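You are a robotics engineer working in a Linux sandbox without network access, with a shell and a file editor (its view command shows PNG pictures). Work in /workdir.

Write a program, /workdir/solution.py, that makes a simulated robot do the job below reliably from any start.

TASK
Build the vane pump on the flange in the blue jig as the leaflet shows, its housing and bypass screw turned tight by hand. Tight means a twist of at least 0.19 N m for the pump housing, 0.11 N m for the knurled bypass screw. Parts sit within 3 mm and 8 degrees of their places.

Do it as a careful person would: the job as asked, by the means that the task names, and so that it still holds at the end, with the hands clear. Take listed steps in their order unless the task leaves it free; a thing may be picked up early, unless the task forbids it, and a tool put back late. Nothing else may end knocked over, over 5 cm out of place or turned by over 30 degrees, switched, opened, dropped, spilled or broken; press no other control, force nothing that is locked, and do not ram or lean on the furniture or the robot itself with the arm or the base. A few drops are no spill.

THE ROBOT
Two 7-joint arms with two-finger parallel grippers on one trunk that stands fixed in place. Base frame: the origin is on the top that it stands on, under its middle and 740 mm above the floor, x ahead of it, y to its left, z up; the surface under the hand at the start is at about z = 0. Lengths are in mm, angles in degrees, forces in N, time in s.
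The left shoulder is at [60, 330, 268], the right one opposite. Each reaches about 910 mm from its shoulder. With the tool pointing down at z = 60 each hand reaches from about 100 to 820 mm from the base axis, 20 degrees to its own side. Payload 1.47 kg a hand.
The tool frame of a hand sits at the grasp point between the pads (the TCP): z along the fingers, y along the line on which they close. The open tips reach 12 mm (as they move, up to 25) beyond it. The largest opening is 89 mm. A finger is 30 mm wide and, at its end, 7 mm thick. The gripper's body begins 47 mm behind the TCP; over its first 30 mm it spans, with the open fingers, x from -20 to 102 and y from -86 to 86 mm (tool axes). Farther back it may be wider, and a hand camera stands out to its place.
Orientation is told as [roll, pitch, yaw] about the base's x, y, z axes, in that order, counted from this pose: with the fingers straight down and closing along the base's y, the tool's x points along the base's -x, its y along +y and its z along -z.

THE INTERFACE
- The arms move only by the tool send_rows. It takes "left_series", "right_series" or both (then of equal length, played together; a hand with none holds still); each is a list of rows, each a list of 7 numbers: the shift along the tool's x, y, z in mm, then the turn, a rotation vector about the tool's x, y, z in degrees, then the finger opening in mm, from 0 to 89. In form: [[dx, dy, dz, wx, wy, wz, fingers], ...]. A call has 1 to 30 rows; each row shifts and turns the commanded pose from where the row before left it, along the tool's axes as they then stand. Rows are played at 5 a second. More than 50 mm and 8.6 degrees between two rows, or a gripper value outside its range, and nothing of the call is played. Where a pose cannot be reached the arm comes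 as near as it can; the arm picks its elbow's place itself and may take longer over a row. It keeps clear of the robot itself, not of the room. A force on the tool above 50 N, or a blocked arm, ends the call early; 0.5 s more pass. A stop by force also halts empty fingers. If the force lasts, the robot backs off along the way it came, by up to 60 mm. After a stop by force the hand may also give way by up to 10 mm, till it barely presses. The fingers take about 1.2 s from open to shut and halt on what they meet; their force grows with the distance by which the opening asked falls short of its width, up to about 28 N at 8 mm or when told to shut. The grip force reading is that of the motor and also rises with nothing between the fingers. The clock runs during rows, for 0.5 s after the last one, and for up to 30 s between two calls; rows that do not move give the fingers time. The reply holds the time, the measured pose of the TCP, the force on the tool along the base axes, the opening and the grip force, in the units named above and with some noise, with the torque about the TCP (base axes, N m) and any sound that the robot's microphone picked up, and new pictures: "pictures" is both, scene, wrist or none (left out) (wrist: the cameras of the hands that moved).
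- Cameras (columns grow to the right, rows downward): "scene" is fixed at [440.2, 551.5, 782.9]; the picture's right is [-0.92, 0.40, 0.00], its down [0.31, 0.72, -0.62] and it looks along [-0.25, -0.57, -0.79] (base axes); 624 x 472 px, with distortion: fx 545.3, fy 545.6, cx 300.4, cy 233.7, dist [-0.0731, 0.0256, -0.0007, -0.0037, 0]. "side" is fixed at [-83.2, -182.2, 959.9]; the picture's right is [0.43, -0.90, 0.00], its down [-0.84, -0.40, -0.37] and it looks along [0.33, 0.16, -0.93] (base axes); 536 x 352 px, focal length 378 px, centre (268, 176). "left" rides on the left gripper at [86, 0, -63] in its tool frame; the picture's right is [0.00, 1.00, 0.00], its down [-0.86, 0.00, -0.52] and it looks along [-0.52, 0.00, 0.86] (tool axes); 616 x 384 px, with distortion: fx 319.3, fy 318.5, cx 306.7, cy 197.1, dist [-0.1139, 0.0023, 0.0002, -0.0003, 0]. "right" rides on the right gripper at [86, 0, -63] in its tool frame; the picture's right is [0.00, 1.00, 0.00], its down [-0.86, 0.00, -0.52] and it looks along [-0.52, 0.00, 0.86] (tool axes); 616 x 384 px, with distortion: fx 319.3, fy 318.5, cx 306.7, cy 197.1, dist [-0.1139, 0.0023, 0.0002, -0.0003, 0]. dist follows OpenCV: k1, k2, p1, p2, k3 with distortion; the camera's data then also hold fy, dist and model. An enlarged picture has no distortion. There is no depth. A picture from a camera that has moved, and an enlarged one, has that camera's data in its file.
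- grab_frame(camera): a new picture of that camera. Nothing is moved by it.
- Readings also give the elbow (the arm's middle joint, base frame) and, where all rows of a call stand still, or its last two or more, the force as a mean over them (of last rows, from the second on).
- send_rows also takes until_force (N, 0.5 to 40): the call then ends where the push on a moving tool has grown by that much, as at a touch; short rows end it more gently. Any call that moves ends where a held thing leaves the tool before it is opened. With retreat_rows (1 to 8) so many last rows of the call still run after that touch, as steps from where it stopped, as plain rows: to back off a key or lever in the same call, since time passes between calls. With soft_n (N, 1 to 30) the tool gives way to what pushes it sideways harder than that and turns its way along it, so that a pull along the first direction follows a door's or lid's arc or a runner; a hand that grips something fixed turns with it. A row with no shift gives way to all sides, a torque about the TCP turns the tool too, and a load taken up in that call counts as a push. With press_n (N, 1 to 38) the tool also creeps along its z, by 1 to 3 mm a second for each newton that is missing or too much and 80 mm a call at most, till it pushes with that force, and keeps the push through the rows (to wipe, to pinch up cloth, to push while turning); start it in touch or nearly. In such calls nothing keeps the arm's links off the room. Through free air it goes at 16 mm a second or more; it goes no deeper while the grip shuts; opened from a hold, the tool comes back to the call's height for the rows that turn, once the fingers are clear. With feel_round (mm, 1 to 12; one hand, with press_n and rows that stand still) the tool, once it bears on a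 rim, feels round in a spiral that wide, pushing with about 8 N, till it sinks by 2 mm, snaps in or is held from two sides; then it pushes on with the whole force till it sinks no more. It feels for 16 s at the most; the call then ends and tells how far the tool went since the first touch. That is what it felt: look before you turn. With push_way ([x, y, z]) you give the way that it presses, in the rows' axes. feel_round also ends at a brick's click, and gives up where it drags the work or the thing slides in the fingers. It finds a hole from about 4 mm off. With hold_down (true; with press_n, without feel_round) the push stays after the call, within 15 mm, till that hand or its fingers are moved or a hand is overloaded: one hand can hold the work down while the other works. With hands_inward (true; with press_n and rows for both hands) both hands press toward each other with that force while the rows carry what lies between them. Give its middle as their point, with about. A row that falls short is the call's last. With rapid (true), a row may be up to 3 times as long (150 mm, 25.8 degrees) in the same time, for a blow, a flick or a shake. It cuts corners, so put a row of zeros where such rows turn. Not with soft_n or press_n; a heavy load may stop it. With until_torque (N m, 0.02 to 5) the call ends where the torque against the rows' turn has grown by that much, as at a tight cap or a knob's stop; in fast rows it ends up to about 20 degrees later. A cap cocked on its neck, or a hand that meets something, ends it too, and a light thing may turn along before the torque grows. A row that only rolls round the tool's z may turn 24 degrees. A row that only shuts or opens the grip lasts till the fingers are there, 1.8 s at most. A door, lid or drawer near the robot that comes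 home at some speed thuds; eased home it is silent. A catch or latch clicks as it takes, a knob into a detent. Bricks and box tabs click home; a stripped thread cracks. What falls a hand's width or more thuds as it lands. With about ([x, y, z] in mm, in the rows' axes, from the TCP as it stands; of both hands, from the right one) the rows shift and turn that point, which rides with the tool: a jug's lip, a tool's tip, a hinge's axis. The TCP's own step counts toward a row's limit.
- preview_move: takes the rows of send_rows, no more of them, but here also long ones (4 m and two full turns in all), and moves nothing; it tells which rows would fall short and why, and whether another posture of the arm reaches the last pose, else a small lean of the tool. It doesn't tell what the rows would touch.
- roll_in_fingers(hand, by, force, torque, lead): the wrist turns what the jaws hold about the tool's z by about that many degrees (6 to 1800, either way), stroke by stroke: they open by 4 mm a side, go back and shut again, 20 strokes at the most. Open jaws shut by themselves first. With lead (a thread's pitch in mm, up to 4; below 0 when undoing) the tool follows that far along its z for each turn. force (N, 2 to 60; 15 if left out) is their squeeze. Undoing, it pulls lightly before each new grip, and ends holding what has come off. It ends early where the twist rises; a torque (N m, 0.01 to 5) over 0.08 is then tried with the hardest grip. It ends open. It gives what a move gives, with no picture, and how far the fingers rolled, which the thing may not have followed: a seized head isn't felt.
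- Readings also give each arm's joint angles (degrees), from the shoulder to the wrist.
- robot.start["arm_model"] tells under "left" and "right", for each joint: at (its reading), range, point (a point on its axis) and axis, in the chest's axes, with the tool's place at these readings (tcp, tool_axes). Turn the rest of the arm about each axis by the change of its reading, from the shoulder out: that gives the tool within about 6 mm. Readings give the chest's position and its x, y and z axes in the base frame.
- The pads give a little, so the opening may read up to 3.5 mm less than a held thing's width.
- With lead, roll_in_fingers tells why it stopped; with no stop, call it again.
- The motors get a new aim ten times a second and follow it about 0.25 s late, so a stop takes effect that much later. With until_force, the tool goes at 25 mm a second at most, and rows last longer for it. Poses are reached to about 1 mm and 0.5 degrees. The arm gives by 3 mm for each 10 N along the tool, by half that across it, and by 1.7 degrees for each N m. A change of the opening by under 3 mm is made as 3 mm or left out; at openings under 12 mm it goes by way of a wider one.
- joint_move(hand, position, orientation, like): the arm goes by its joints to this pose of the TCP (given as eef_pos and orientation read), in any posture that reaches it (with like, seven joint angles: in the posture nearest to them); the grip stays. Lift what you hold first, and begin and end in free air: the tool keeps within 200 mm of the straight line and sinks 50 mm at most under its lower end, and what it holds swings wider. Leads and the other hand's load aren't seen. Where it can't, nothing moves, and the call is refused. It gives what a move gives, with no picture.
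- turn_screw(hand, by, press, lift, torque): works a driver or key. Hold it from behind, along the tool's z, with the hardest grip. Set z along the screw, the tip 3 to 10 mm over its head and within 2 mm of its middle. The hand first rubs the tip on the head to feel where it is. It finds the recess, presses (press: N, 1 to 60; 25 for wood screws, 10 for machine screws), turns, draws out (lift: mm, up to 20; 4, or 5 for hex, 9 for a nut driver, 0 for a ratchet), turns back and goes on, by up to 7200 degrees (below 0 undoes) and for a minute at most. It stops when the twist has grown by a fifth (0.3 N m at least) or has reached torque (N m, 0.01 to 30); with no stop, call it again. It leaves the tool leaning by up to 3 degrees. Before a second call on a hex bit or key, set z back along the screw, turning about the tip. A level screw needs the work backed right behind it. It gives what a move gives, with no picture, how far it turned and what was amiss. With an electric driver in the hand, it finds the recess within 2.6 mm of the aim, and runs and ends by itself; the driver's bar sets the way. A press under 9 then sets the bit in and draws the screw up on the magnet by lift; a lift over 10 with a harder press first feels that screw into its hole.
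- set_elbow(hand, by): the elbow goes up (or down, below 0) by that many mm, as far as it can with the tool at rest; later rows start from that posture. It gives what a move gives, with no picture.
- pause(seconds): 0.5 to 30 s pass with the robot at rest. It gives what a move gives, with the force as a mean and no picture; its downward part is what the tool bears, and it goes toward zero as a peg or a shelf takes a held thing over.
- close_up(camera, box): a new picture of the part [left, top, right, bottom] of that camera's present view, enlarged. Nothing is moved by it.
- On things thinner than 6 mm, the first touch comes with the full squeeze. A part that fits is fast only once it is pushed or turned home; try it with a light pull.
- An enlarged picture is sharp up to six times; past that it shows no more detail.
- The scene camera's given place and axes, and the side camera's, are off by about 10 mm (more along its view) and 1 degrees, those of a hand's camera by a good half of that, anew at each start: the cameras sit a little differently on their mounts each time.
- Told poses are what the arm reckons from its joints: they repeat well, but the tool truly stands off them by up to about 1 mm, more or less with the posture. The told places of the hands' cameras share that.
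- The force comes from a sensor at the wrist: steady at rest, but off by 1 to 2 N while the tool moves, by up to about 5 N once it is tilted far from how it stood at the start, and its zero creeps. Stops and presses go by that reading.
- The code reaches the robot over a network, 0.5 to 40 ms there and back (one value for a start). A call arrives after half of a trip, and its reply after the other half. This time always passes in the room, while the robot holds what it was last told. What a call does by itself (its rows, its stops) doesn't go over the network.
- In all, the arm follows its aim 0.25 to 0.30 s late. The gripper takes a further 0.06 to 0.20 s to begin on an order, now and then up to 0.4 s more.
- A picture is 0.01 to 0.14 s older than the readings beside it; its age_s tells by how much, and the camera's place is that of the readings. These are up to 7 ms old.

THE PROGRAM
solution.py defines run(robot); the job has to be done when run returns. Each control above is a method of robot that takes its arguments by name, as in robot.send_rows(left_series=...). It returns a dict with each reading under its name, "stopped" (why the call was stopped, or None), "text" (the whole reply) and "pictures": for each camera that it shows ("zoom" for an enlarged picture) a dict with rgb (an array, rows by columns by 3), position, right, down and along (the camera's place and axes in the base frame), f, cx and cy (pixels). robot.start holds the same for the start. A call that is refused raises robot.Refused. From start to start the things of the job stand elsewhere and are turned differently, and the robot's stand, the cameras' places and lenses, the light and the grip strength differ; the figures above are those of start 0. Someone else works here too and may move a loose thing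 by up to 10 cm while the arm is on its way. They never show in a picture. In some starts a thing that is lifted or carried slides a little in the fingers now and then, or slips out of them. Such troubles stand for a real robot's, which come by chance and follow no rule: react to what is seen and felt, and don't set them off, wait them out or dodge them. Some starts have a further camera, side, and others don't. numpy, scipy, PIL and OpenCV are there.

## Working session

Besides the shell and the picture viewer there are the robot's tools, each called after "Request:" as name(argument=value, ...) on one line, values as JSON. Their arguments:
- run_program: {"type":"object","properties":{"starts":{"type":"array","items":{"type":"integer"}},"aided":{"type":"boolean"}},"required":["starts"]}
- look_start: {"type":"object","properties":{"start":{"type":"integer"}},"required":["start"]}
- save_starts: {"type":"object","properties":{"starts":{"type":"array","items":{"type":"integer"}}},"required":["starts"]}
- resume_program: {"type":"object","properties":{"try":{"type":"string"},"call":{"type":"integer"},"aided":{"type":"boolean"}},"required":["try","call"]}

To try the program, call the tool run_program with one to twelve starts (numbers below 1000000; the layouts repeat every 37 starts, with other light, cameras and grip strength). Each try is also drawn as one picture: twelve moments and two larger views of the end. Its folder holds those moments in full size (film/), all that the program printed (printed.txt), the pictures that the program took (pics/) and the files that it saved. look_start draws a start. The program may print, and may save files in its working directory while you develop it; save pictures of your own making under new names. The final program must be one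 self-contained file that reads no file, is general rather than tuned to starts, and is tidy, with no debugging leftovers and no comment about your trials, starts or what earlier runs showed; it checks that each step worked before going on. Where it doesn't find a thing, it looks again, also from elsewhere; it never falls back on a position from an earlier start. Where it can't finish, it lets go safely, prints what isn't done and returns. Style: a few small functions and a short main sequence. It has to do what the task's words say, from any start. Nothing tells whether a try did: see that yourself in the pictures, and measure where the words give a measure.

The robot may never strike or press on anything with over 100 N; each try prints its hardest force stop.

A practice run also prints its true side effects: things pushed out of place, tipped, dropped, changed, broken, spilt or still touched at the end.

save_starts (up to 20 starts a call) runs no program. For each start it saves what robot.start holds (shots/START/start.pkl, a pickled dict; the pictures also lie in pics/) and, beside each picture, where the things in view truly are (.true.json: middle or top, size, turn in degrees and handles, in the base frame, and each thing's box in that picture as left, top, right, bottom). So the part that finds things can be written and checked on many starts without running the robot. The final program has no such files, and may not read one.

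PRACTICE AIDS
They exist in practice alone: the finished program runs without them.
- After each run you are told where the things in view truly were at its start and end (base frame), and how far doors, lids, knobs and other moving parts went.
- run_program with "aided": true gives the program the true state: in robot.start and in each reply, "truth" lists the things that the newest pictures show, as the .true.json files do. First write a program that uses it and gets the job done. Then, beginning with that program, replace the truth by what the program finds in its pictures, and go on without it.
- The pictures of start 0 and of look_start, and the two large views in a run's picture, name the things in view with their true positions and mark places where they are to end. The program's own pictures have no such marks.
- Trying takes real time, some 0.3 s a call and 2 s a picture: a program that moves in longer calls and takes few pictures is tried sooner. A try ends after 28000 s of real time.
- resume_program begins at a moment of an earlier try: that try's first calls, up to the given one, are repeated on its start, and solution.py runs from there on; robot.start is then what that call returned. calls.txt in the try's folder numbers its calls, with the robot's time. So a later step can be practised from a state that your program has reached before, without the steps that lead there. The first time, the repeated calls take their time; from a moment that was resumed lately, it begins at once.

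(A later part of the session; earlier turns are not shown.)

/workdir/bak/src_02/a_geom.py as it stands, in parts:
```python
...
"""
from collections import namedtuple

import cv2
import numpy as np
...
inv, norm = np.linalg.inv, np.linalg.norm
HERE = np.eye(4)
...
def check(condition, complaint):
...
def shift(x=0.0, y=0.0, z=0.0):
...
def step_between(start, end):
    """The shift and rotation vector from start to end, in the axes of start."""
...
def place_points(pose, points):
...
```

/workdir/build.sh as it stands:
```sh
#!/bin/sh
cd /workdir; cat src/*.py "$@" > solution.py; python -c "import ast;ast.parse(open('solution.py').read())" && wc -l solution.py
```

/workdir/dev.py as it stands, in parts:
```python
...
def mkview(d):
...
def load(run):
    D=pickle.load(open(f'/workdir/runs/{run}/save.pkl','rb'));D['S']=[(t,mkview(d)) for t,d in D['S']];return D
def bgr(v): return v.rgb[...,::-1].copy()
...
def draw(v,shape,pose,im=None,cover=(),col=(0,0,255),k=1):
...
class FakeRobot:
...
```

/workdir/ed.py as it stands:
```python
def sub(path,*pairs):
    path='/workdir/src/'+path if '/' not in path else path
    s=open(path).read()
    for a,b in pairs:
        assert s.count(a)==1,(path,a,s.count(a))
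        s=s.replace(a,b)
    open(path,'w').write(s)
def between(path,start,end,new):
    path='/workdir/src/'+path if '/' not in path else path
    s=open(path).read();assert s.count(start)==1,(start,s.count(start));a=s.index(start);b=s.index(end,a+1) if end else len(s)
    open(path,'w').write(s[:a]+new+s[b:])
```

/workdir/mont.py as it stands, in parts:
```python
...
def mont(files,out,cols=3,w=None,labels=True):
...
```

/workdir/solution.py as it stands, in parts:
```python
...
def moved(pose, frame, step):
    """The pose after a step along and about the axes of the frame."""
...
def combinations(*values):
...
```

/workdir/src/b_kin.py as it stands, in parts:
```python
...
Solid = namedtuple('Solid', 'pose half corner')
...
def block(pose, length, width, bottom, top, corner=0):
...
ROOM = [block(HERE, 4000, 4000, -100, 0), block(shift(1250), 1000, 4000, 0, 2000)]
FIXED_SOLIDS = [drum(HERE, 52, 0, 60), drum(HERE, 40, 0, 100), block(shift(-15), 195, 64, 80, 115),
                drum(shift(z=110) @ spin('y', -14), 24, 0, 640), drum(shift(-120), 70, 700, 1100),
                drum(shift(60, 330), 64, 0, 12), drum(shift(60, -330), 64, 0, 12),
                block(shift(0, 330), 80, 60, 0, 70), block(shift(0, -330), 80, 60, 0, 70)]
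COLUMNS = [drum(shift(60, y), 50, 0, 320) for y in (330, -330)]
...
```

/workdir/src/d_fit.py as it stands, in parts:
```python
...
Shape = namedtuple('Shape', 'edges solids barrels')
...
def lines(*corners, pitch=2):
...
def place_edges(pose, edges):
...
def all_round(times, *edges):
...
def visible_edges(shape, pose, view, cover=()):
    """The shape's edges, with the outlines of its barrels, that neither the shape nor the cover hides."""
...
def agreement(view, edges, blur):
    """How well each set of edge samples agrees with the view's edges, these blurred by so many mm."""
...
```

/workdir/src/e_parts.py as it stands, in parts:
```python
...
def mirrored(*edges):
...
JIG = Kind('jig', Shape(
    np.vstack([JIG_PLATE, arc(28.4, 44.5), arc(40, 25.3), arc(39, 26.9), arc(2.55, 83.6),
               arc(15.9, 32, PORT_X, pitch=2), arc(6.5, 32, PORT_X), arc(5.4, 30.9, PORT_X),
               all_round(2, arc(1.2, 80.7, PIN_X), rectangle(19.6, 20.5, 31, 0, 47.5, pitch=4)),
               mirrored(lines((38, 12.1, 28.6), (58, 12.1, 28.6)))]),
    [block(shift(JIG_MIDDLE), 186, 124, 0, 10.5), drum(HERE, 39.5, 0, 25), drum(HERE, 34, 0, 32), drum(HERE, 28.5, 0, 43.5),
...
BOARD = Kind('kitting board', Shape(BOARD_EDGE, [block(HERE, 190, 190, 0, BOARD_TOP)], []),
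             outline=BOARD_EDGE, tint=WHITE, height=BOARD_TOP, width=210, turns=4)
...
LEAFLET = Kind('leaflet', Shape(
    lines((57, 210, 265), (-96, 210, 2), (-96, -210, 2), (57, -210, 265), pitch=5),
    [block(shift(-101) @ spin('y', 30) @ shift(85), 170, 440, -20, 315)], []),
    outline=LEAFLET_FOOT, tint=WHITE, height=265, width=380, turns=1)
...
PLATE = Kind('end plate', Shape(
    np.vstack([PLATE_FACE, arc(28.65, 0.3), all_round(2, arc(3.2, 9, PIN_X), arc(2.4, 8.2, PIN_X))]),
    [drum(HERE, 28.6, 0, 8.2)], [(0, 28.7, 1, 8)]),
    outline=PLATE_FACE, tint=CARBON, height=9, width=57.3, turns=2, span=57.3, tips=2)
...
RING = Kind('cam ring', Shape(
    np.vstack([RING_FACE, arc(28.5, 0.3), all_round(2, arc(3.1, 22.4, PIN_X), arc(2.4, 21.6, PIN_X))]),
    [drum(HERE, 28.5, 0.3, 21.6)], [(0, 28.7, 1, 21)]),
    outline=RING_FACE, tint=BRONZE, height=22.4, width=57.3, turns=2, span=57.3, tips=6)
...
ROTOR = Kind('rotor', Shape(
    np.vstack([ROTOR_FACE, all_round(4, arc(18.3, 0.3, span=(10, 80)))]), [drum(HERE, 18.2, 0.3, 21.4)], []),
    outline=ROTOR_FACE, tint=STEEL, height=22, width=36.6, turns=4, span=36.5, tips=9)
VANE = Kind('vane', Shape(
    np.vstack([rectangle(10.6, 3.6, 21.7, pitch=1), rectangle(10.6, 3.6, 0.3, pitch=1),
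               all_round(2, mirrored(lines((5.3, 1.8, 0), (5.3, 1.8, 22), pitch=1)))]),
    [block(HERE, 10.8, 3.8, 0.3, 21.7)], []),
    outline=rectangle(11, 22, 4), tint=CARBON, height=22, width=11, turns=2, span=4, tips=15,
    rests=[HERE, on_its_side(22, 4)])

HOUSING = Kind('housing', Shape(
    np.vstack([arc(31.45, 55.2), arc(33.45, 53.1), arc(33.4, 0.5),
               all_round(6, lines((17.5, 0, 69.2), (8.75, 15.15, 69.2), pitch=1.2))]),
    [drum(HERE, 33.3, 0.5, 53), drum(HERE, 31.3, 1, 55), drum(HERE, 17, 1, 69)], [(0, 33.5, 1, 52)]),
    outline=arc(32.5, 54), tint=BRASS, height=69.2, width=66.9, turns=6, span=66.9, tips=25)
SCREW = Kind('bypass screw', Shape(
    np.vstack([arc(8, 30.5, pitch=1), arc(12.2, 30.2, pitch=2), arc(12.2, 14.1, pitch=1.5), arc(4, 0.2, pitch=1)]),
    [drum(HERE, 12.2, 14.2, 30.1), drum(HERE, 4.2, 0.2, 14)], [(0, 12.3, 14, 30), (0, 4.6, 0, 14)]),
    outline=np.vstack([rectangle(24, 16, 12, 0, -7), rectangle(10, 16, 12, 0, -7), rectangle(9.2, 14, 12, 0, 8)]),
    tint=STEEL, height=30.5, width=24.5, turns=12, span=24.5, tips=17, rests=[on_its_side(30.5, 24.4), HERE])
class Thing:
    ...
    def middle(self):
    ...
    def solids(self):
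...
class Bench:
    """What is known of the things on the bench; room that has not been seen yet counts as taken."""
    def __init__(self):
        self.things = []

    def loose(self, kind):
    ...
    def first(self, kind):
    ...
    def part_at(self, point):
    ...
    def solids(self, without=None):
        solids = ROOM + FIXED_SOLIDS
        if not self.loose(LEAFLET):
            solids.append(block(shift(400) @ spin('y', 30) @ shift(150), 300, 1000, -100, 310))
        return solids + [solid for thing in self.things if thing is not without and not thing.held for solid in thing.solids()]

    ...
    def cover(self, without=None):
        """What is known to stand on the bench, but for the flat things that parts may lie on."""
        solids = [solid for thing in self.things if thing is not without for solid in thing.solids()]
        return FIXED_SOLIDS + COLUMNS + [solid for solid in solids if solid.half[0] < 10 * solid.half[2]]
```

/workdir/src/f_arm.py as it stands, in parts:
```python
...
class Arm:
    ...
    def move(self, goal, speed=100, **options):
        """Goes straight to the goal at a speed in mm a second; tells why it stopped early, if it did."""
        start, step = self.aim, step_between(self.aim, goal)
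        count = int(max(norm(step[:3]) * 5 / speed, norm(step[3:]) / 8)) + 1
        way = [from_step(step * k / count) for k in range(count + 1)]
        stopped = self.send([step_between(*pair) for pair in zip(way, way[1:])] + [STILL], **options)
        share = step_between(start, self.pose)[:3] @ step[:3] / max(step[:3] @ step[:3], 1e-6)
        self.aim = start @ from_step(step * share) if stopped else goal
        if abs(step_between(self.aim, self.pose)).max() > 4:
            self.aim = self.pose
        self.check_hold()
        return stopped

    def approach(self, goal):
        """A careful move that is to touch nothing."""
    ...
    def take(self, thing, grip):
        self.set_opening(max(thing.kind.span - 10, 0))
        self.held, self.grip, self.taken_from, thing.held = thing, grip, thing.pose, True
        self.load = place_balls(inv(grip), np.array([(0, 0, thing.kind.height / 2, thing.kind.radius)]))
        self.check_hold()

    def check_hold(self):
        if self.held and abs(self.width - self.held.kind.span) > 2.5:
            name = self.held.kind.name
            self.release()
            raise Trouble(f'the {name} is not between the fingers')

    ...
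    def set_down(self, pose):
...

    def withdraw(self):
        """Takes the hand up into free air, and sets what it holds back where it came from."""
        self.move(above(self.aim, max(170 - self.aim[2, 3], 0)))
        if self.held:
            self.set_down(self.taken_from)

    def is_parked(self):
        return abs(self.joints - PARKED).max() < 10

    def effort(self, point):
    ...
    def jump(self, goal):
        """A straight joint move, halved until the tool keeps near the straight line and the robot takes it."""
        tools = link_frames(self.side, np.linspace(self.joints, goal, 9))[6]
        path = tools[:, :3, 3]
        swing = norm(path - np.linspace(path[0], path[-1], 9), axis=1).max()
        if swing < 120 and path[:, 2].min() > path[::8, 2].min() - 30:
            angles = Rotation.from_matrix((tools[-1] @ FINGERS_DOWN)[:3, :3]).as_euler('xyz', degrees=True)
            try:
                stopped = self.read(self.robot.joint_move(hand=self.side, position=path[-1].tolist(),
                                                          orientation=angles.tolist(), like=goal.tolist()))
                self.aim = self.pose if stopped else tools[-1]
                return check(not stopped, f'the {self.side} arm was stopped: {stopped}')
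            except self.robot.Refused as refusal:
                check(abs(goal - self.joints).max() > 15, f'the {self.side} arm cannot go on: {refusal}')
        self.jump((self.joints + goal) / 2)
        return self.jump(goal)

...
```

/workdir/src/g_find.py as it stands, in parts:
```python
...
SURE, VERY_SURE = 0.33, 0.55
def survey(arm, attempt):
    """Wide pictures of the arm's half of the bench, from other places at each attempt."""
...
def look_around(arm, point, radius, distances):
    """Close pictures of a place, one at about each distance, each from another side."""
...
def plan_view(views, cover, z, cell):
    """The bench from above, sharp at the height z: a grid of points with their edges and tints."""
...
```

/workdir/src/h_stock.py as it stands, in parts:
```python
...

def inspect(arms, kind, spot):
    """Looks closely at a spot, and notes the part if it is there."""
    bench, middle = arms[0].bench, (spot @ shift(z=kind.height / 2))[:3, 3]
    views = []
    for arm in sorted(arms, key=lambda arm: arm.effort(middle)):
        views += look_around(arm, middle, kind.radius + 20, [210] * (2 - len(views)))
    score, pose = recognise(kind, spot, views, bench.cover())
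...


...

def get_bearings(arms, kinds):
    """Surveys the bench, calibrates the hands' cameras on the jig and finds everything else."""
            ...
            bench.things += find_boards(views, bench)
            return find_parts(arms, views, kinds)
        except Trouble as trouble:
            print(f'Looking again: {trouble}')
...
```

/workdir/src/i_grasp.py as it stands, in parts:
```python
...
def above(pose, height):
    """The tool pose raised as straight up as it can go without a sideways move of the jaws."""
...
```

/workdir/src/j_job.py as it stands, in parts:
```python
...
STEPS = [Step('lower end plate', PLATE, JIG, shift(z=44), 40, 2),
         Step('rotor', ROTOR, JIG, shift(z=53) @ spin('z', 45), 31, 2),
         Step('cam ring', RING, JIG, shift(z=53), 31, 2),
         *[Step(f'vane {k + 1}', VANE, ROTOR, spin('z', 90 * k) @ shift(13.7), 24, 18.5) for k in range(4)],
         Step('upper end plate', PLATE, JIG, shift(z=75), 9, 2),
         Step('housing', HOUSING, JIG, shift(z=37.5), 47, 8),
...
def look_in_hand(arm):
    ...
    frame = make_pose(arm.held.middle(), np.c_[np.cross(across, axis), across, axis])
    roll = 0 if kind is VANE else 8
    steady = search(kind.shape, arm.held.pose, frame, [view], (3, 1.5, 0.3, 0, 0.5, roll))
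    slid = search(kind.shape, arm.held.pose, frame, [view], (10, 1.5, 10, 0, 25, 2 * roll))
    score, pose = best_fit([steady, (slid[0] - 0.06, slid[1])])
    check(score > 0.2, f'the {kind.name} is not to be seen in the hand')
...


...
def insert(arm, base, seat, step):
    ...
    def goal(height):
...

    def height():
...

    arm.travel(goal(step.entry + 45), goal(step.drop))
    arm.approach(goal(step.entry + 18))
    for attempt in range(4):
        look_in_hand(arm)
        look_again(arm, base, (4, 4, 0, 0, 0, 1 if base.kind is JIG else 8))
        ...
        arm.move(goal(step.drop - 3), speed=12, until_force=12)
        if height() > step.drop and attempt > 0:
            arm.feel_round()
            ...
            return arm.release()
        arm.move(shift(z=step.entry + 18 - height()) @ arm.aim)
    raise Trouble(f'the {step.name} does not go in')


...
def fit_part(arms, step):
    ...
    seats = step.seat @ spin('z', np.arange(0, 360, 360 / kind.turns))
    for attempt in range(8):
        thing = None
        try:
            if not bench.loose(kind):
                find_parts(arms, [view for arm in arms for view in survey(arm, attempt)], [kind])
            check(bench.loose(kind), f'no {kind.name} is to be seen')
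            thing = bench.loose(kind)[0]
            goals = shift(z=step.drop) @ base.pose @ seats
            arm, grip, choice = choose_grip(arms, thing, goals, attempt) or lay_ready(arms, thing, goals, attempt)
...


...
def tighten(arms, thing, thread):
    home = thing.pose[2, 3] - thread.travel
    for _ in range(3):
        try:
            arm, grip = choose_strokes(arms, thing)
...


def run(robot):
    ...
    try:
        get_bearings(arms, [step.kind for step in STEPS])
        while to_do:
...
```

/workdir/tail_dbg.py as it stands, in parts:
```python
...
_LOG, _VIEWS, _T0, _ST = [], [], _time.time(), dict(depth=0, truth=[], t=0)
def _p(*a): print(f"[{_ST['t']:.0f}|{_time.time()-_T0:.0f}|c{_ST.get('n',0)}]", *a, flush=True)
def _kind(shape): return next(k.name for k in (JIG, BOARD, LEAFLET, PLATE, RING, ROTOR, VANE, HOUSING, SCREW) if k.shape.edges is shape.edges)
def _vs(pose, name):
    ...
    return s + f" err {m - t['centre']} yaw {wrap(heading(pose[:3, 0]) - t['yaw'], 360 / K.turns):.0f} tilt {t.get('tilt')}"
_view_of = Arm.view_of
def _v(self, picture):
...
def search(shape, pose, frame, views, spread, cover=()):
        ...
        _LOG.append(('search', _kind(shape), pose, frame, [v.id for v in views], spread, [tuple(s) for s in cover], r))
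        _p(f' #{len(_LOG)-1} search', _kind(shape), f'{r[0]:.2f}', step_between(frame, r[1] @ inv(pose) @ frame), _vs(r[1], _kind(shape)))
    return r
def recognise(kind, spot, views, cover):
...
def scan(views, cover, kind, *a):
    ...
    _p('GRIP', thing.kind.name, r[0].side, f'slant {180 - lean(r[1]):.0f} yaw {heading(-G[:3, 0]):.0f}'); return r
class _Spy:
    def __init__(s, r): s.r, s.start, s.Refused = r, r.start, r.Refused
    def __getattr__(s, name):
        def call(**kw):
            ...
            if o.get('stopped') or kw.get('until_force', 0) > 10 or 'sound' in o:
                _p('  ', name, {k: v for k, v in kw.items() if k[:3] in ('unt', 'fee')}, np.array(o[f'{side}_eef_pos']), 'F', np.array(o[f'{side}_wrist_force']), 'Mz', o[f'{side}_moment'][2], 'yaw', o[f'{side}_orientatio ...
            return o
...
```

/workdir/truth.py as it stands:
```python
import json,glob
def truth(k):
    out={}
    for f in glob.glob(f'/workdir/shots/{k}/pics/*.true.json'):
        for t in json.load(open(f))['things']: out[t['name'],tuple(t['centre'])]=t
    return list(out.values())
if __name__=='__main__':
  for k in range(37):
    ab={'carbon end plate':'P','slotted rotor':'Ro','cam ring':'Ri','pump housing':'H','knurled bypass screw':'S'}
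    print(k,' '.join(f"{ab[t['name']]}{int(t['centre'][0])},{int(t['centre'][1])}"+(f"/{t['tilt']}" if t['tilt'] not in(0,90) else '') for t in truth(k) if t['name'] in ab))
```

```bash
cd /workdir; cut -c1-175 runs/023_start3/printed.txt | head -66; grep -c . runs/023_start3/calls.txt
```

```text
[41|33|c19]  #0 scan jig 8 0.81@300,79 0.51@327,373 0.49@312,-188 0.42@-33,-2
[58|50|c28]  calibrate right [-2.4 -1.9 -7.7 -0.5 -0.4  0.6] [301.3  80.7] -90.4 [0.63, 0.63, 0.63, 0.67]
[84|72|c39]  calibrate left [-0.9 -0.4 -1.2 -0.1 -0.   0.3] [299.8  78.8] -90.0 [0.67, 0.57, 0.67, 0.56]
[84|75|c39]  #3 scan leaflet 8 0.69@594,124 0.56@222,-662 0.52@348,226 0.51@-21,-356
[84|75|c39]  #4 search leaflet 0.60 [ 0.3  1.4  0.  -0.   0.  -0.2] [594.2 125.4 132.5] lean 0 err [ 2.2 -0.6 -0.5] yaw 90 tilt 0
[84|76|c39]  #5 search leaflet 0.28 [ 3.   2.9  0.  -0.  -0.  -1.2] [ 638.7 -289.9  132.5] lean 0 err [  46.7 -415.9   -0.5] yaw 88 tilt 0
[84|76|c39]  #6 scan kitting board 8 1.10@318,337 1.09@282,-176 0.43@270,61 0.35@-18,22
[84|79|c39]  #7 scan housing 8 1.15@393,-116 0.85@128,184 0.55@558,-424 0.55@574,-470
[105|95|c46]  #8 recognise housing 2 [ 393. -116.    8.] 0.65 [ 391.4 -115.7   40.4] lean 12 err [1.4 0.3 0.4] yaw -1 tilt 12
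[105|98|c46]  #9 scan end plate 8 1.25@364,253 1.21@422,1 0.83@122,180 0.66@496,-158
[120|110|c52]  #10 recognise end plate 2 [364.5 253.    8. ] 0.77 [364.1 253.2  12.8] lean 0 err [ 0.1 -0.8 -0.2] yaw 0 tilt 0
[127|117|c56]  #11 recognise end plate 2 [421.5   1.    0. ] 0.80 [420.8   1.8   4.6] lean 0 err [-0.2 -1.2 -0.4] yaw 0 tilt 0
[127|120|c56]  #12 scan cam ring 8 1.03@206,10 0.96@124,176 0.61@586,-479 0.61@588,-430
[137|128|c60]  #13 recognise cam ring 2 [205.5  10.    0. ] 0.74 [204.2   9.7  11. ] lean 0 err [-0.8 -1.3 -0. ] yaw 0 tilt 0
[137|131|c60]  #14 scan rotor 8 1.20@123,181 0.55@584,-420 0.52@495,-160 0.52@594,-491
[150|141|c67]  #15 recognise rotor 2 [123. 181.   8.] 0.79 [122.2 180.7  10.4] lean 0 err [-0.8 -0.3 -0.6] yaw 1 tilt 0
[150|144|c67]  #16 scan bypass screw 8 0.74@504,-162 0.65@348,144 0.64@600,-478 0.63@580,-414
[169|171|c76]  #17 recognise bypass screw 2 [ 504.  -162.5    0. ] 0.52 [ 500.9 -160.5   11.7] lean 90 err [ 0.9  0.5 -0.3] yaw 0 tilt 90
[169|171|c76] GRIP end plate left slant 0 yaw 62
[190|184|c80]  #18 search end plate 0.76 [ 0.1  0.1 -0.  -0.  -0.   0.1] [364.2 253.3  12.8] lean 0 err [ 0.2 -0.7 -0.2] yaw 0 tilt 0
[206|197|c89]  #19 search end plate 0.66 [-0.6  0.1 -0.4 -0.   0.6 -0.4] [299.5  78.3 106.2] lean 1 err [-1.5 -1.7  1.2] yaw -1 tilt 0
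[206|197|c89]  #20 search end plate 0.72 [ 0.4  0.1 -1.4  0.   0.1 -0.2] [300.3  79.  105.2] lean 0 err [-0.7 -1.   0.2] yaw -0 tilt 0
[206|199|c90]  #21 search jig 0.62 [-0.1 -0.  -0.  -0.  -0.   0.1] [299.7  78.7  42. ] lean 0
[210|202|c92]    send_rows {'until_force': 12} [299.6  77.9 105.5] F [-0.4  0.2  0.3] Mz -0.01 yaw 45.3 w 57.0 stopped in row 7 (left hand): the force on the tool changed by a
[211|204|c94]  #22 search end plate 0.74 [ 0.4  0.1 -0.3  0.  -0.2  0.1] [300.2  78.9 106.8] lean 0 err [ 0.2 -0.1 -0.2] yaw 0 tilt 0
[211|204|c94]  #23 search end plate 0.73 [ 0.1  0.1 -0.1 -0.   0.3  0. ] [300.   78.7 107. ] lean 0 err [-0.  -0.3  0. ] yaw 0 tilt 0
[211|205|c95]  #24 search jig 0.62 [ 0.1  0.1 -0.  -0.  -0.   0. ] [299.8  78.8  42. ] lean 0
[216|209|c97]    send_rows {'until_force': 12} [299.7  78.2 105.6] F [-0.3  0.1 -0.2] Mz 0.0 yaw 45.3 w 57.0 stopped in row 8 (left hand): the force on the tool changed by as 
[221|214|c98]    send_rows {'feel_round': 3} [299.5  78.3  69.3] F [-0.1  0.   0.4] Mz 0.01 yaw 45.3 w 57.0 stopped in row 3 (left hand): it sank and bears again, or is held f
[222|215|c99]    send_rows {'until_force': 12} [299.6  78.2  69.3] F [-0.7  0.9  2.6] Mz 0.0 yaw 45.3 w 57.0 None 
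[224|219|c102]  #25 search end plate 0.73 [ 0.3 -0.3  0.4 -0.   0.   0. ] [300.1  78.5  48.9] lean 0 err [ 0.1 -1.5 -0.1] yaw 0 tilt 0
[224|220|c102] GRIP rotor left slant 0 yaw -124
[230|224|c105]  #26 search rotor 0.74 [ 0.  -0.5 -0.  -0.  -0.  -0. ] [122.3 180.2  10.4] lean 0 err [-0.7 -0.8 -0.6] yaw 0 tilt 0
[241|231|c110]   refused joint_move it found no way there; nothing moved
[242|233|c111]   refused joint_move it found no way there; nothing moved
[249|239|c116]  #27 search rotor 0.66 [-1.9  0.7 -0.3 -0.  -0.5  0.3] [298.6  77.  112.5] lean 0 err [-0.4 -1.   0.5] yaw 0 tilt 0
[249|239|c116]  #28 search rotor 0.67 [-1.6  0.7 -0.7  0.   0.5 -0.2] [298.7  77.3 112.1] lean 1 err [-0.3 -0.7  0.1] yaw -0 tilt 0
[249|241|c117]  #29 search jig 0.60 [-0.2 -0.4 -0.  -0.  -0.  -0. ] [299.6  78.4  42. ] lean 0
[255|246|c119]    send_rows {'until_force': 12} [300.6  80.3  87.3] F [-0.7  3.3  1.4] Mz -0.01 yaw 74.9 w 36.6 None 
[258|249|c122]  #30 search rotor 0.80 [ 0.1 -0.1 -0.2 -0.   0.  -0. ] [299.7  78.3  63.8] lean 0 err [-0.3 -0.7 -0.2] yaw 0 tilt 0
[258|249|c122] GRIP cam ring left slant 0 yaw 176
[262|252|c124]  #31 search cam ring 0.67 [-0.1  0.1 -0.   0.  -0.   0.1] [204.2   9.8  11. ] lean 0 err [-0.8 -1.2 -0. ] yaw 0 tilt 0
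[278|266|c133]  #32 search cam ring 0.64 [ 0.4 -0.8 -0.2 -0.  -0.1 -0.2] [298.6  77.7 112.9] lean 0 err [-0.4 -1.3 -0.1] yaw -0 tilt 0
[278|266|c133]  #33 search cam ring 0.64 [ 0.5 -0.8 -0.3  0.  -0.1 -0.2] [298.6  77.6 112.8] lean 0 err [-0.4 -1.4 -0.2] yaw -0 tilt 0
[278|267|c134]  #34 search jig 0.57 [ 0.   0.5 -0.  -0.   0.  -0. ] [299.6  78.9  42. ] lean 0
[284|273|c136]    send_rows {'until_force': 12} [300.5  79.1  80.9] F [-0.3 -0.3 -0.2] Mz -0.01 yaw -90.0 w 57.4 None 
[287|276|c139]  #35 search cam ring 0.59 [ 0.1  0.1  0.6  0.   0.  -0.3] [299.8  78.9  64.8] lean 0 err [-0.2 -1.1  0.8] yaw -0 tilt 0
[287|276|c139] GRIP vane right slant 0 yaw -4
[298|283|c144]  #36 search vane 0.51 [1.4 0.5 0.  0.  0.  1.1] [ 234.8 -112.1   19. ] lean 0 err [0.8 0.9 0. ] yaw 0 tilt 0
[316|298|c152]  #37 search vane 0.50 [ 2.1  0.7  0.2 -0.   0.4  0. ] [289.4  66.1 106.3] lean 0 err [ 0.4 -0.9  1.3] yaw 0 tilt 0
[316|298|c152]  #38 search vane 0.65 [  5.4   0.7   5.    0.  -20.8   0. ] [287.1  63.8 111. ] lean 21 err [-1.9 -3.2  6. ] yaw -0 tilt 0
[316|299|c153]  #39 search rotor 0.77 [ 1.8  2.1 -0.  -0.  -0.  -0.1] [301.5  80.4  64. ] lean 0 err [ 1.5  1.4 -0. ] yaw -0 tilt 0
[318|301|c154]    send_rows {'until_force': 7} [288.9  69.  121.5] F [-0.2 -0.5  0.4] Mz 0.0 yaw -135.0 w 4.1 stopped in row 5 (right hand): the force on the tool changed by a
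Trying again: the right hand met something
[328|312|c158]    send_rows {'until_force': 5} [ 238.1 -113.1   55.9] F [ 0.  -0.3  1. ] Mz -0.04 yaw -2.6 w 4.1 stopped in row 19 (right hand): the force on the tool changed 
[332|315|c160] GRIP vane right slant 0 yaw -4
[333|317|c162]  #40 search vane 0.49 [ 0.8  0.1  0.  -0.   0.   1. ] [ 231.7 -152.4   19. ] lean 0 err [ 0.7  0.6 -0. ] yaw 0 tilt 0
[343|323|c167]    send_rows {} [ 232.2 -152.1  122.8] F [0.  0.  0.1] Mz -0.02 yaw -2.8 w 0.0 stopped in row 4 (right hand): the held thing left the tool; the commanded pose i
Trying again: the vane is not between the fingers
[347|325|c170] GRIP vane right slant 0 yaw -4
[352|329|c173]  #41 search vane 0.55 [2.2 0.2 0.  0.  0.  0.9] [ 230.5 -192.3   19. ] lean 0 err [ 1.5  0.7 -0. ] yaw 0 tilt 0
[370|345|c182]  #42 search vane 0.50 [-2.1  0.7 -0.2 -0.  -0.5  0. ] [293.6  71.9 105.1] lean 0 err [2.6 0.9 1.1] yaw -0 tilt 0
[370|345|c182]  #43 search vane 0.65 [  4.8   0.8   5.2   0.  -17.2   0. ] [288.8  66.9 110.5] lean 17 err [-2.2 -4.1  6.5] yaw -0 tilt 0
[370|346|c183]  #44 search rotor 0.77 [ 0.  -0.1 -0.  -0.   0.  -0.3] [301.5  80.4  64. ] lean 0 err [ 1.5  1.4 -0. ] yaw -0 tilt 0
[372|348|c184]    send_rows {'until_force': 7} [290.6  70.5 122.3] F [0.3 0.  0.1] Mz -0.01 yaw -135.6 w 4.1 stopped in row 5 (right hand): the force on the tool changed by as
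Trying again: the right hand met something
252
```

```bash
cd /workdir && cat >> dev.py <<'E'
KINDS={k.name:k for k in (JIG,BOARD,LEAFLET,PLATE,RING,ROTOR,VANE,HOUSING,SCREW)}
class Run:
    def __init__(s,run):
        s.name=glob.glob(f'/workdir/runs/{run}*' if '_' not in run else f'/workdir/runs/{run}')[0];D=pickle.load(open(s.name+'/save.pkl','rb'));s.log,s.raw=D['log'],D['views']
    def view(s,i):
        d=dict(s.raw[i]);d['rgb']=cv2.imdecode(d.pop('png'),1);d['fingers']=[Solid(*f) for f in d['fingers']];return mkview(d)
    def case(s,n):
        what,name,pose,frame,ids,spread,cover,r=s.log[n];return KINDS[name],pose,frame,[s.view(i) for i in ids],spread,[Solid(*c) for c in cover],r
    def pics(s,n,plain=False,crop=115):
        K,pose,frame,V,spread,cover,r=s.case(n);out=[]
        for v in V:
            im=(bgr(v) if plain else draw(v,K.shape,r[1],cover=cover))[:,crop:616-crop].copy();cv2.putText(im,f'{s.name[-7:]} #{n} {r[0]:.2f}',(2,18),0,.6,(0,255,255),2);out.append(im)
        return out
E
python - <<'E'
from dev import *
R=Run('023');mont(R.pics(36,True)+R.pics(37,True)+R.pics(37)+R.pics(49,True),'pics/m26.png',4,300)
E
```

```text
(no output)
```

View /workdir/pics/m26.png

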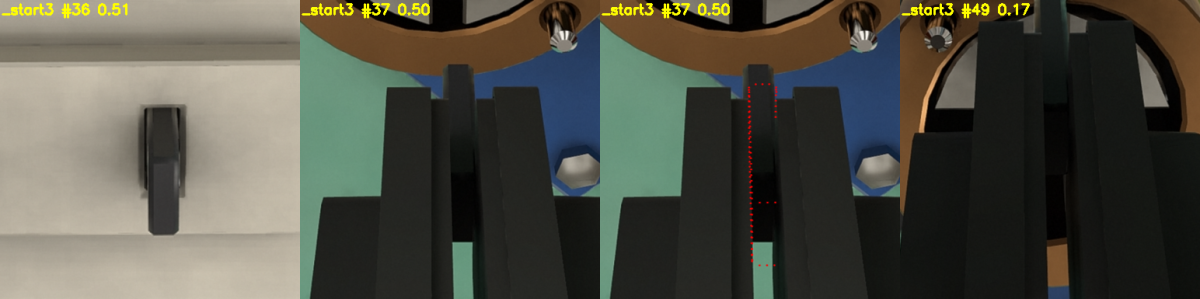

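```bash
cd /workdir && python - <<'E'
from dev import *
from truth import truth
import collections
print(collections.Counter(t['name'] for k in range(37) for t in truth(k)))
print([(k,*np.mean([t['centre'][:2] for t in truth(k) if 'elbow' in t['name']],0).astype(int).tolist()) for k in range(37) if any('elbow' in t['name'] for t in truth(k))])
print([t for k in range(37) for t in truth(k) if 'bin' in t['name']][:2])
P=np.array([FakeRobot(k).start['pictures']['scene']['position'] for k in range(37)]);print(P.min(0),P.max(0))
R=Run('023');K,_,_,V,_,cover,r=R.case(51);p,f,t=plan_view(V,FIXED_SOLIDS+COLUMNS,8,1.5)
im=np.clip(np.exp(t[...,[2,1,0]]*[1,0,1]+t[...,1:2]+[5.1,5.2,4.9])-30,0,255).astype(np.uint8)
cv2.imwrite('pics/m27.png',cv2.resize(im.transpose(1,0,2)[::-1,::-1],None,fx=.8,fy=.8,interpolation=cv2.INTER_AREA))
E
```

```text
Counter({'carbon vane': 141, 'carbon end plate': 73, 'kitting board': 64, 'brass elbow': 43, 'slotted rotor': 37, 'cam ring': 37, 'pump housing': 37, 'knurled bypass screw': 37, 'leaflet': 35, 'parts bin': 6})
[(0, 557, -492), (6, 607, -492), (7, 607, -492), (8, 565, -426), (9, 591, -526), (10, 607, -642), (11, 607, -542), (12, 541, -526), (15, 557, -542), (16, 591, -450), (17, 615, -550), (20, 607, -442), (21, 591, -426), (24, 591, -526), (28, 591, -450), (34, 591, -426), (35, 607, -442), (36, 615, -550)]
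[{'name': 'parts bin', 'centre': [590.0, -450.0, 30.0], 'size': [110.0, 160.0, 60.0], 'yaw': -90.0, 'tilt': 0, 'foot_top_z': [0.0, 60.0], 'box': [-56, 173, -45, 235]}, {'name': 'parts bin', 'centre': [640.0, -650.0, 30.0], 'size': [110.0, 160.0, 60.0], 'yaw': -90.0, 'tilt': 0, 'foot_top_z': [0.0, 60.0], 'box': [-34, 226, 49, 310]}]
[-330.  -998.3  629.9] [1182.1  612.7 1141.4]
```

View /workdir/pics/m27.png

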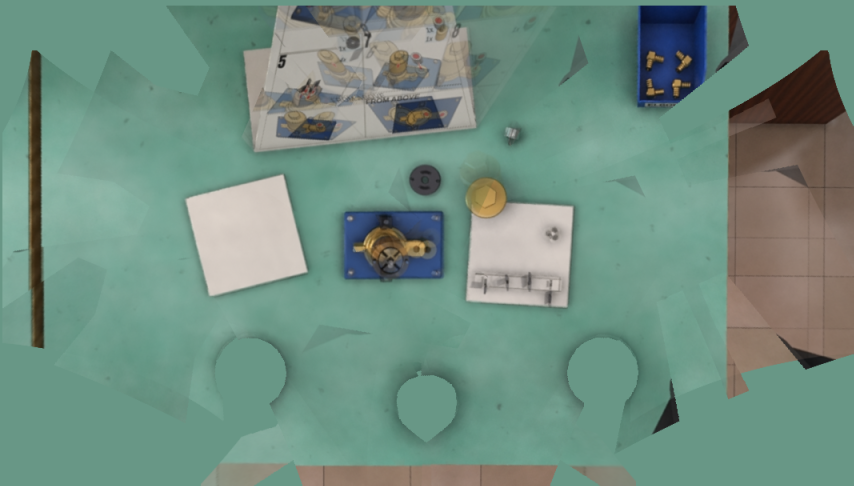

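```bash
cd /workdir && python - <<'E'
from ed import *
sub('a_geom.py',("from collections import namedtuple\n","from collections import namedtuple\nfrom contextlib import suppress\n"))
sub('e_parts.py',("        self.things = []\n","        self.things, self.bins = [], []\n"),("solids = ROOM + FIXED_SOLIDS\n","solids = ROOM + FIXED_SOLIDS + self.bins\n"),
("return FIXED_SOLIDS + COLUMNS + [","return FIXED_SOLIDS + COLUMNS + self.bins + ["),
("\nHOUSING = Kind","""VANE_ENDS = Shape(all_round(2, *[lines((5.35, -1.5, z), (5.35, 1.5, z), pitch=0.3) for z in (0.15, 21.85)],
                            mirrored(lines((5.3, 1.9, 0), (5.3, 1.9, 2.5), pitch=0.5))),
                  [block(HERE, 10.6, 6, 0.2, 21.8)], [])

HOUSING = Kind"""))
sub('f_arm.py',("self.held, self.grip, self.taken_from, thing.held = thing, grip, thing.pose, True","""sag = step_between(self.aim, self.pose)
        self.held, self.grip, self.taken_from, thing.held = thing, grip @ shift(sag[0], 0, sag[2]), thing.pose, True"""),
("""            name = self.held.kind.name
""","""            name, self.held.pose = self.held.kind.name, self.pose @ inv(self.grip)
"""),
("""                return check(not stopped""","""                self.check_hold()
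                return check(not stopped"""))
between('f_arm.py','    def withdraw','    def is_parked','''    def rise(self):
        if self.aim[2, 3] < 150:
            self.move(above(self.aim, 170 - self.aim[2, 3]))

    def withdraw(self):
        """Sets what the hand holds back where it came from, and takes the hand up into free air."""
        with suppress(Trouble):
            self.rise()
            if self.held:
                self.set_down(self.taken_from)
        self.rise()

''')
between('h_stock.py','def inspect','def get_bearings','''def find_bins(views, bench):
    """Blue things other than the jig are bins, to be left alone with all that is in them."""
    points, _, tints = plan_view(views, bench.cover() + bench.first(JIG).solids(), 30, 3)
    labels, _ = ndimage.label(ndimage.binary_opening(tints[..., 2] > 0.2, iterations=4))
    corners = [(points[patch][0, 0, :2], points[patch][-1, -1, :2]) for patch in ndimage.find_objects(labels)]
    return [block(shift(*(low + high) / 2), *(high - low + 20), 0, 65) for low, high in corners if min(high - low) > 50]


def close_views(arms, point, radius, distance):
    views = []
    for arm in sorted(arms, key=lambda arm: arm.effort(point)):
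        views += look_around(arm, point, radius, [distance] * (2 - len(views)))
    return views


def inspect(arms, kind, spot):
    """Looks closely at a spot, and notes the part if it is there."""
    bench = arms[0].bench
    views = close_views(arms, (spot @ shift(z=kind.height / 2))[:3, 3], kind.radius + 20, 210)
    score, pose = recognise(kind, spot, views, bench.cover())
    if score > SURE and not bench.part_at(Thing(kind, pose).middle()):
        bench.things.append(Thing(kind, pose))


def find_parts(arms, views, kind, count):
    """Inspects the likeliest spots in the views until so many loose parts of the kind are known."""
    bench = arms[0].bench
    for merit, spot in scan(views, bench.cover(), kind)[:5]:
        if len(bench.loose(kind)) < count and merit > 0.4:
            inspect(arms, kind, spot)


def find_part(arms, kind, last_seen, attempt):
    """A loose part of the kind; if none is known, it is looked for round the place where it was last, then all over."""
    bench = arms[0].bench
    if not bench.loose(kind) and last_seen is not None:
        find_parts(arms, close_views(arms, last_seen * [1, 1, 0], 200, 320), kind, 1)
    if not bench.loose(kind):
        find_parts(arms, [view for arm in arms for view in survey(arm, attempt)], kind, 1)
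    check(bench.loose(kind), f'no {kind.name} is to be seen')
    return bench.loose(kind)[0]


''')
sub('h_stock.py',("def get_bearings(arms, kinds)","def get_bearings(arms)"),("            return find_parts(arms, views, kinds)\n","""            bench.bins = find_bins(views, bench)
            for kind, count in ((HOUSING, 1), (PLATE, 2), (RING, 1), (ROTOR, 1), (SCREW, 1)):
                find_parts(arms, views, kind, count)
            return
"""))
sub('j_job.py',("get_bearings(arms, [step.kind for step in STEPS])","get_bearings(arms)"),
("""    roll = 0 if kind is VANE else 8
    steady = search(kind.shape, arm.held.pose, frame, [view], (3, 1.5, 0.3, 0, 0.5, roll))
    slid = search(kind.shape, arm.held.pose, frame, [view], (10, 1.5, 10, 0, 25, 2 * roll))
""","""    shape, sideways, roll = (VANE_ENDS, 0.1, 0) if kind is VANE else (kind.shape, 3, 8)
    steady = search(shape, arm.held.pose, frame, [view], (sideways, 1.5, 4, 0, 1, roll))
    slid = search(shape, arm.held.pose, frame, [view], (3 * sideways, 1.5, 10, 0, 20, 2 * roll))
"""),
("    arm.approach(goal(step.entry + 18))\n",""),(" and attempt > 0:",":"),("for attempt in range(4):\n        look_in","for _ in range(3):\n        look_in"),("step.entry + 18 - height()","step.entry + 45 - height()"),
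("""    for attempt in range(8):
        thing = None
        try:
            if not bench.loose(kind):
                find_parts(arms, [view for arm in arms for view in survey(arm, attempt)], [kind])
            check(bench.loose(kind), f'no {kind.name} is to be seen')
            thing = bench.loose(kind)[0]
""","""    thing = None
    for attempt in range(8):
        try:
            thing = find_part(arms, kind, thing and thing.middle(), attempt)
"""))
sub('/workdir/tail_dbg.py',("def _kind(shape): return next(","def _kind(shape): return 'vane' if shape is VANE_ENDS else next("),
("_vs(r[1], _kind(shape)))","_vs(r[1], _kind(shape)), _true(frame, _kind(shape)))"),
("_view_of = Arm","""def _true(frame, name):
    c = [place_points(inv(frame), [t['centre']])[0] for t in _ST['truth'] if t['name'].endswith(name)]
    return f'true {min(c, key=norm)}' if c else ''
_view_of = Arm"""),("str(o.get('stopped'))[:150]","str(o.get('stopped')).split(';')[0].split('): ')[-1][:150]"))
E
python - <<'E'
import sys;sys.path.append('/workdir')
from dev import *
R=Run('023')
for n in (37,42,46,49):
    K,pose,frame,V,sp,cover,r=R.case(n)
    for sp in ((.1,1.5,4,0,1,0),(.3,1.5,10,0,20,0)):
        s,p=search(VANE_ENDS,pose,frame,V,sp);print(n,round(s,2),step_between(frame,p@inv(pose)@frame),len(visible_edges(VANE_ENDS,pose,V[0])))
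b=Bench();b.things=[Thing(JIG,R.log[2][-1][1]),Thing(LEAFLET,R.log[4][-1][1])];print([(s.pose[:3,3],s.half) for s in find_bins(R.case(7)[3],b)])
E
```

```text
37 0.41 [ 0.1   0.15 -1.72 -0.   -1.04  0.  ] 40
37 0.4 [ 0.26  0.06 10.27 -0.   -8.87  0.  ] 40
42 0.43 [ 0.03  0.34 -2.45  0.   -0.96 -0.  ] 40
42 0.48 [  0.07   0.2   10.27   0.   -10.44  -0.  ] 40
46 0.31 [ 0.1  -0.1  -1.54  0.   -1.04 -0.  ] 40
46 0.47 [ 0.3  -0.12 -1.82  0.   -2.86  0.  ] 40
49 0.32 [-0.08  0.23  0.78  0.    1.03 -0.  ] 33
49 0.34 [ 0.11  0.23  0.03  0.   12.32 -0.  ] 33
[]
```

```bash
cd /workdir && python - <<'E'
from dev import *
R=Run('023')
for c in (.3,.4,.5,.6):
  S=Shape(all_round(2,*[lines((5.5-c,-1.3,z),(5.5-c,1.3,z),pitch=.2) for z in (c,22-c)]),[block(HERE,10.9-2*c,6,c+.05,21.95-c)],[])
  out=[]
  for n in (37,42,46):
    K,pose,frame,V,sp,cover,r=R.case(n);eye=(inv(pose)@V[0].pose)[:3,3];e=S.edges;e=e[np.sign(e[:,0]*eye[0])!=np.sign(e[:,2]-11)]
    dz,th=combinations(np.arange(-8,8,.1),np.arange(-15,15,.5));st=np.zeros((len(dz),6));st[:,2]=dz;st[:,4]=th
    a=agreement(V[0],place_edges(moved(pose,frame,st),e),.1);out+=[round(float(a.max()),2),st[a.argmax()][[2,4]]]
  print(c,*out)
b=Bench();b.things=[Thing(JIG,R.log[2][-1][1]),Thing(LEAFLET,R.log[4][-1][1])]
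p,_,t=plan_view(R.case(7)[3],b.cover(),30,3)
print((t[(800-520)//3:(800-380)//3:5,(520+150)//3:(740+150)//3:5,2]*10).round().astype(int))
E
```

```text
0.3 0.82 [-1.6  0.5] 0.78 [-2.3  2.5] 0.82 [-1.9  9. ]
0.4 0.81 [-1.5  3. ] 0.78 [-2.3  4.5] 0.82 [-1.3  1.5]
0.5 0.82 [-1.5  4.5] 0.79 [-2.2  7.5] 0.81 [-1.3  4.5]
0.6 0.82 [-1.4  7.5] 0.78 [-2.2 10. ] 0.83 [-1.2  6. ]
[[ 0  0  0  0  1  1  1  4  0  0  0  0  0  0  0]
 [ 0  0  0  5  6  7  7  6  0  0  0  0  0  0  0]
 [ 0  1  3  5  5  5  5  0  0  0  0  0  0  0  0]
 [ 0  1  1  6  2  2  4  0  0  0  0  0  0  0  0]
 [ 0  1  1  4 -1  2  5  0  0  0  0  0  0  0  0]
 [ 0  0  1  5  5  6  6  0  0  0  0  0  0  0  0]
 [ 0  0  0  5  3  6  6  0  0  0  0  0  0  0  0]
 [ 0  0  1  4 -2 -1  4  0  0  0  0  0  0  0  0]
 [ 0  0  4  7  5  5  6  0  0  0  0  0  0  0  0]
 [ 0  0  0  0  0  0  0  0  0  0  0  0  0  0  0]]
```

```bash
cd /workdir && python - <<'E'
from ed import *
between('e_parts.py','VANE_ENDS =','HOUSING = Kind','''VANE_ENDS = Shape(all_round(2, *[lines((5.2, -1.3, z), (5.2, 1.3, z), pitch=0.2) for z in (0.3, 21.7)]),
                  [block(HERE, 10.3, 6, 0.35, 21.65)], [])

''')
sub('j_job.py',("(3 * sideways, 1.5, 10, 0, 20, 2 * roll)","(3 * sideways, sideways / 2, 10, 0, 2.5 * roll, 2 * roll)"),("(sideways, 1.5, 4, 0, 1, roll)","(sideways, sideways / 2, 4, 0, roll / 8, roll)"))
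sub('h_stock.py',("ndimage.binary_opening(tints[..., 2] > 0.2, iterations=4)","ndimage.binary_dilation(ndimage.binary_opening(tints[..., 2] > 0.25), iterations=4)"),("*(high - low + 20), 0, 65) for low, high in corners if min(high - low) > 50","*(high - low), 0, 65) for low, high in corners if min(high - low) > 60"))
sub('/workdir/tail_dbg.py',("class _Spy","""_bins = find_bins
def find_bins(*a):
    r = _bins(*a); _p('bins', [(s.pose[:2, 3], s.half[:2]) for s in r]); return r
class _Spy"""))
E
./build.sh tail_dbg.py
```

```text
1347 solution.py
```

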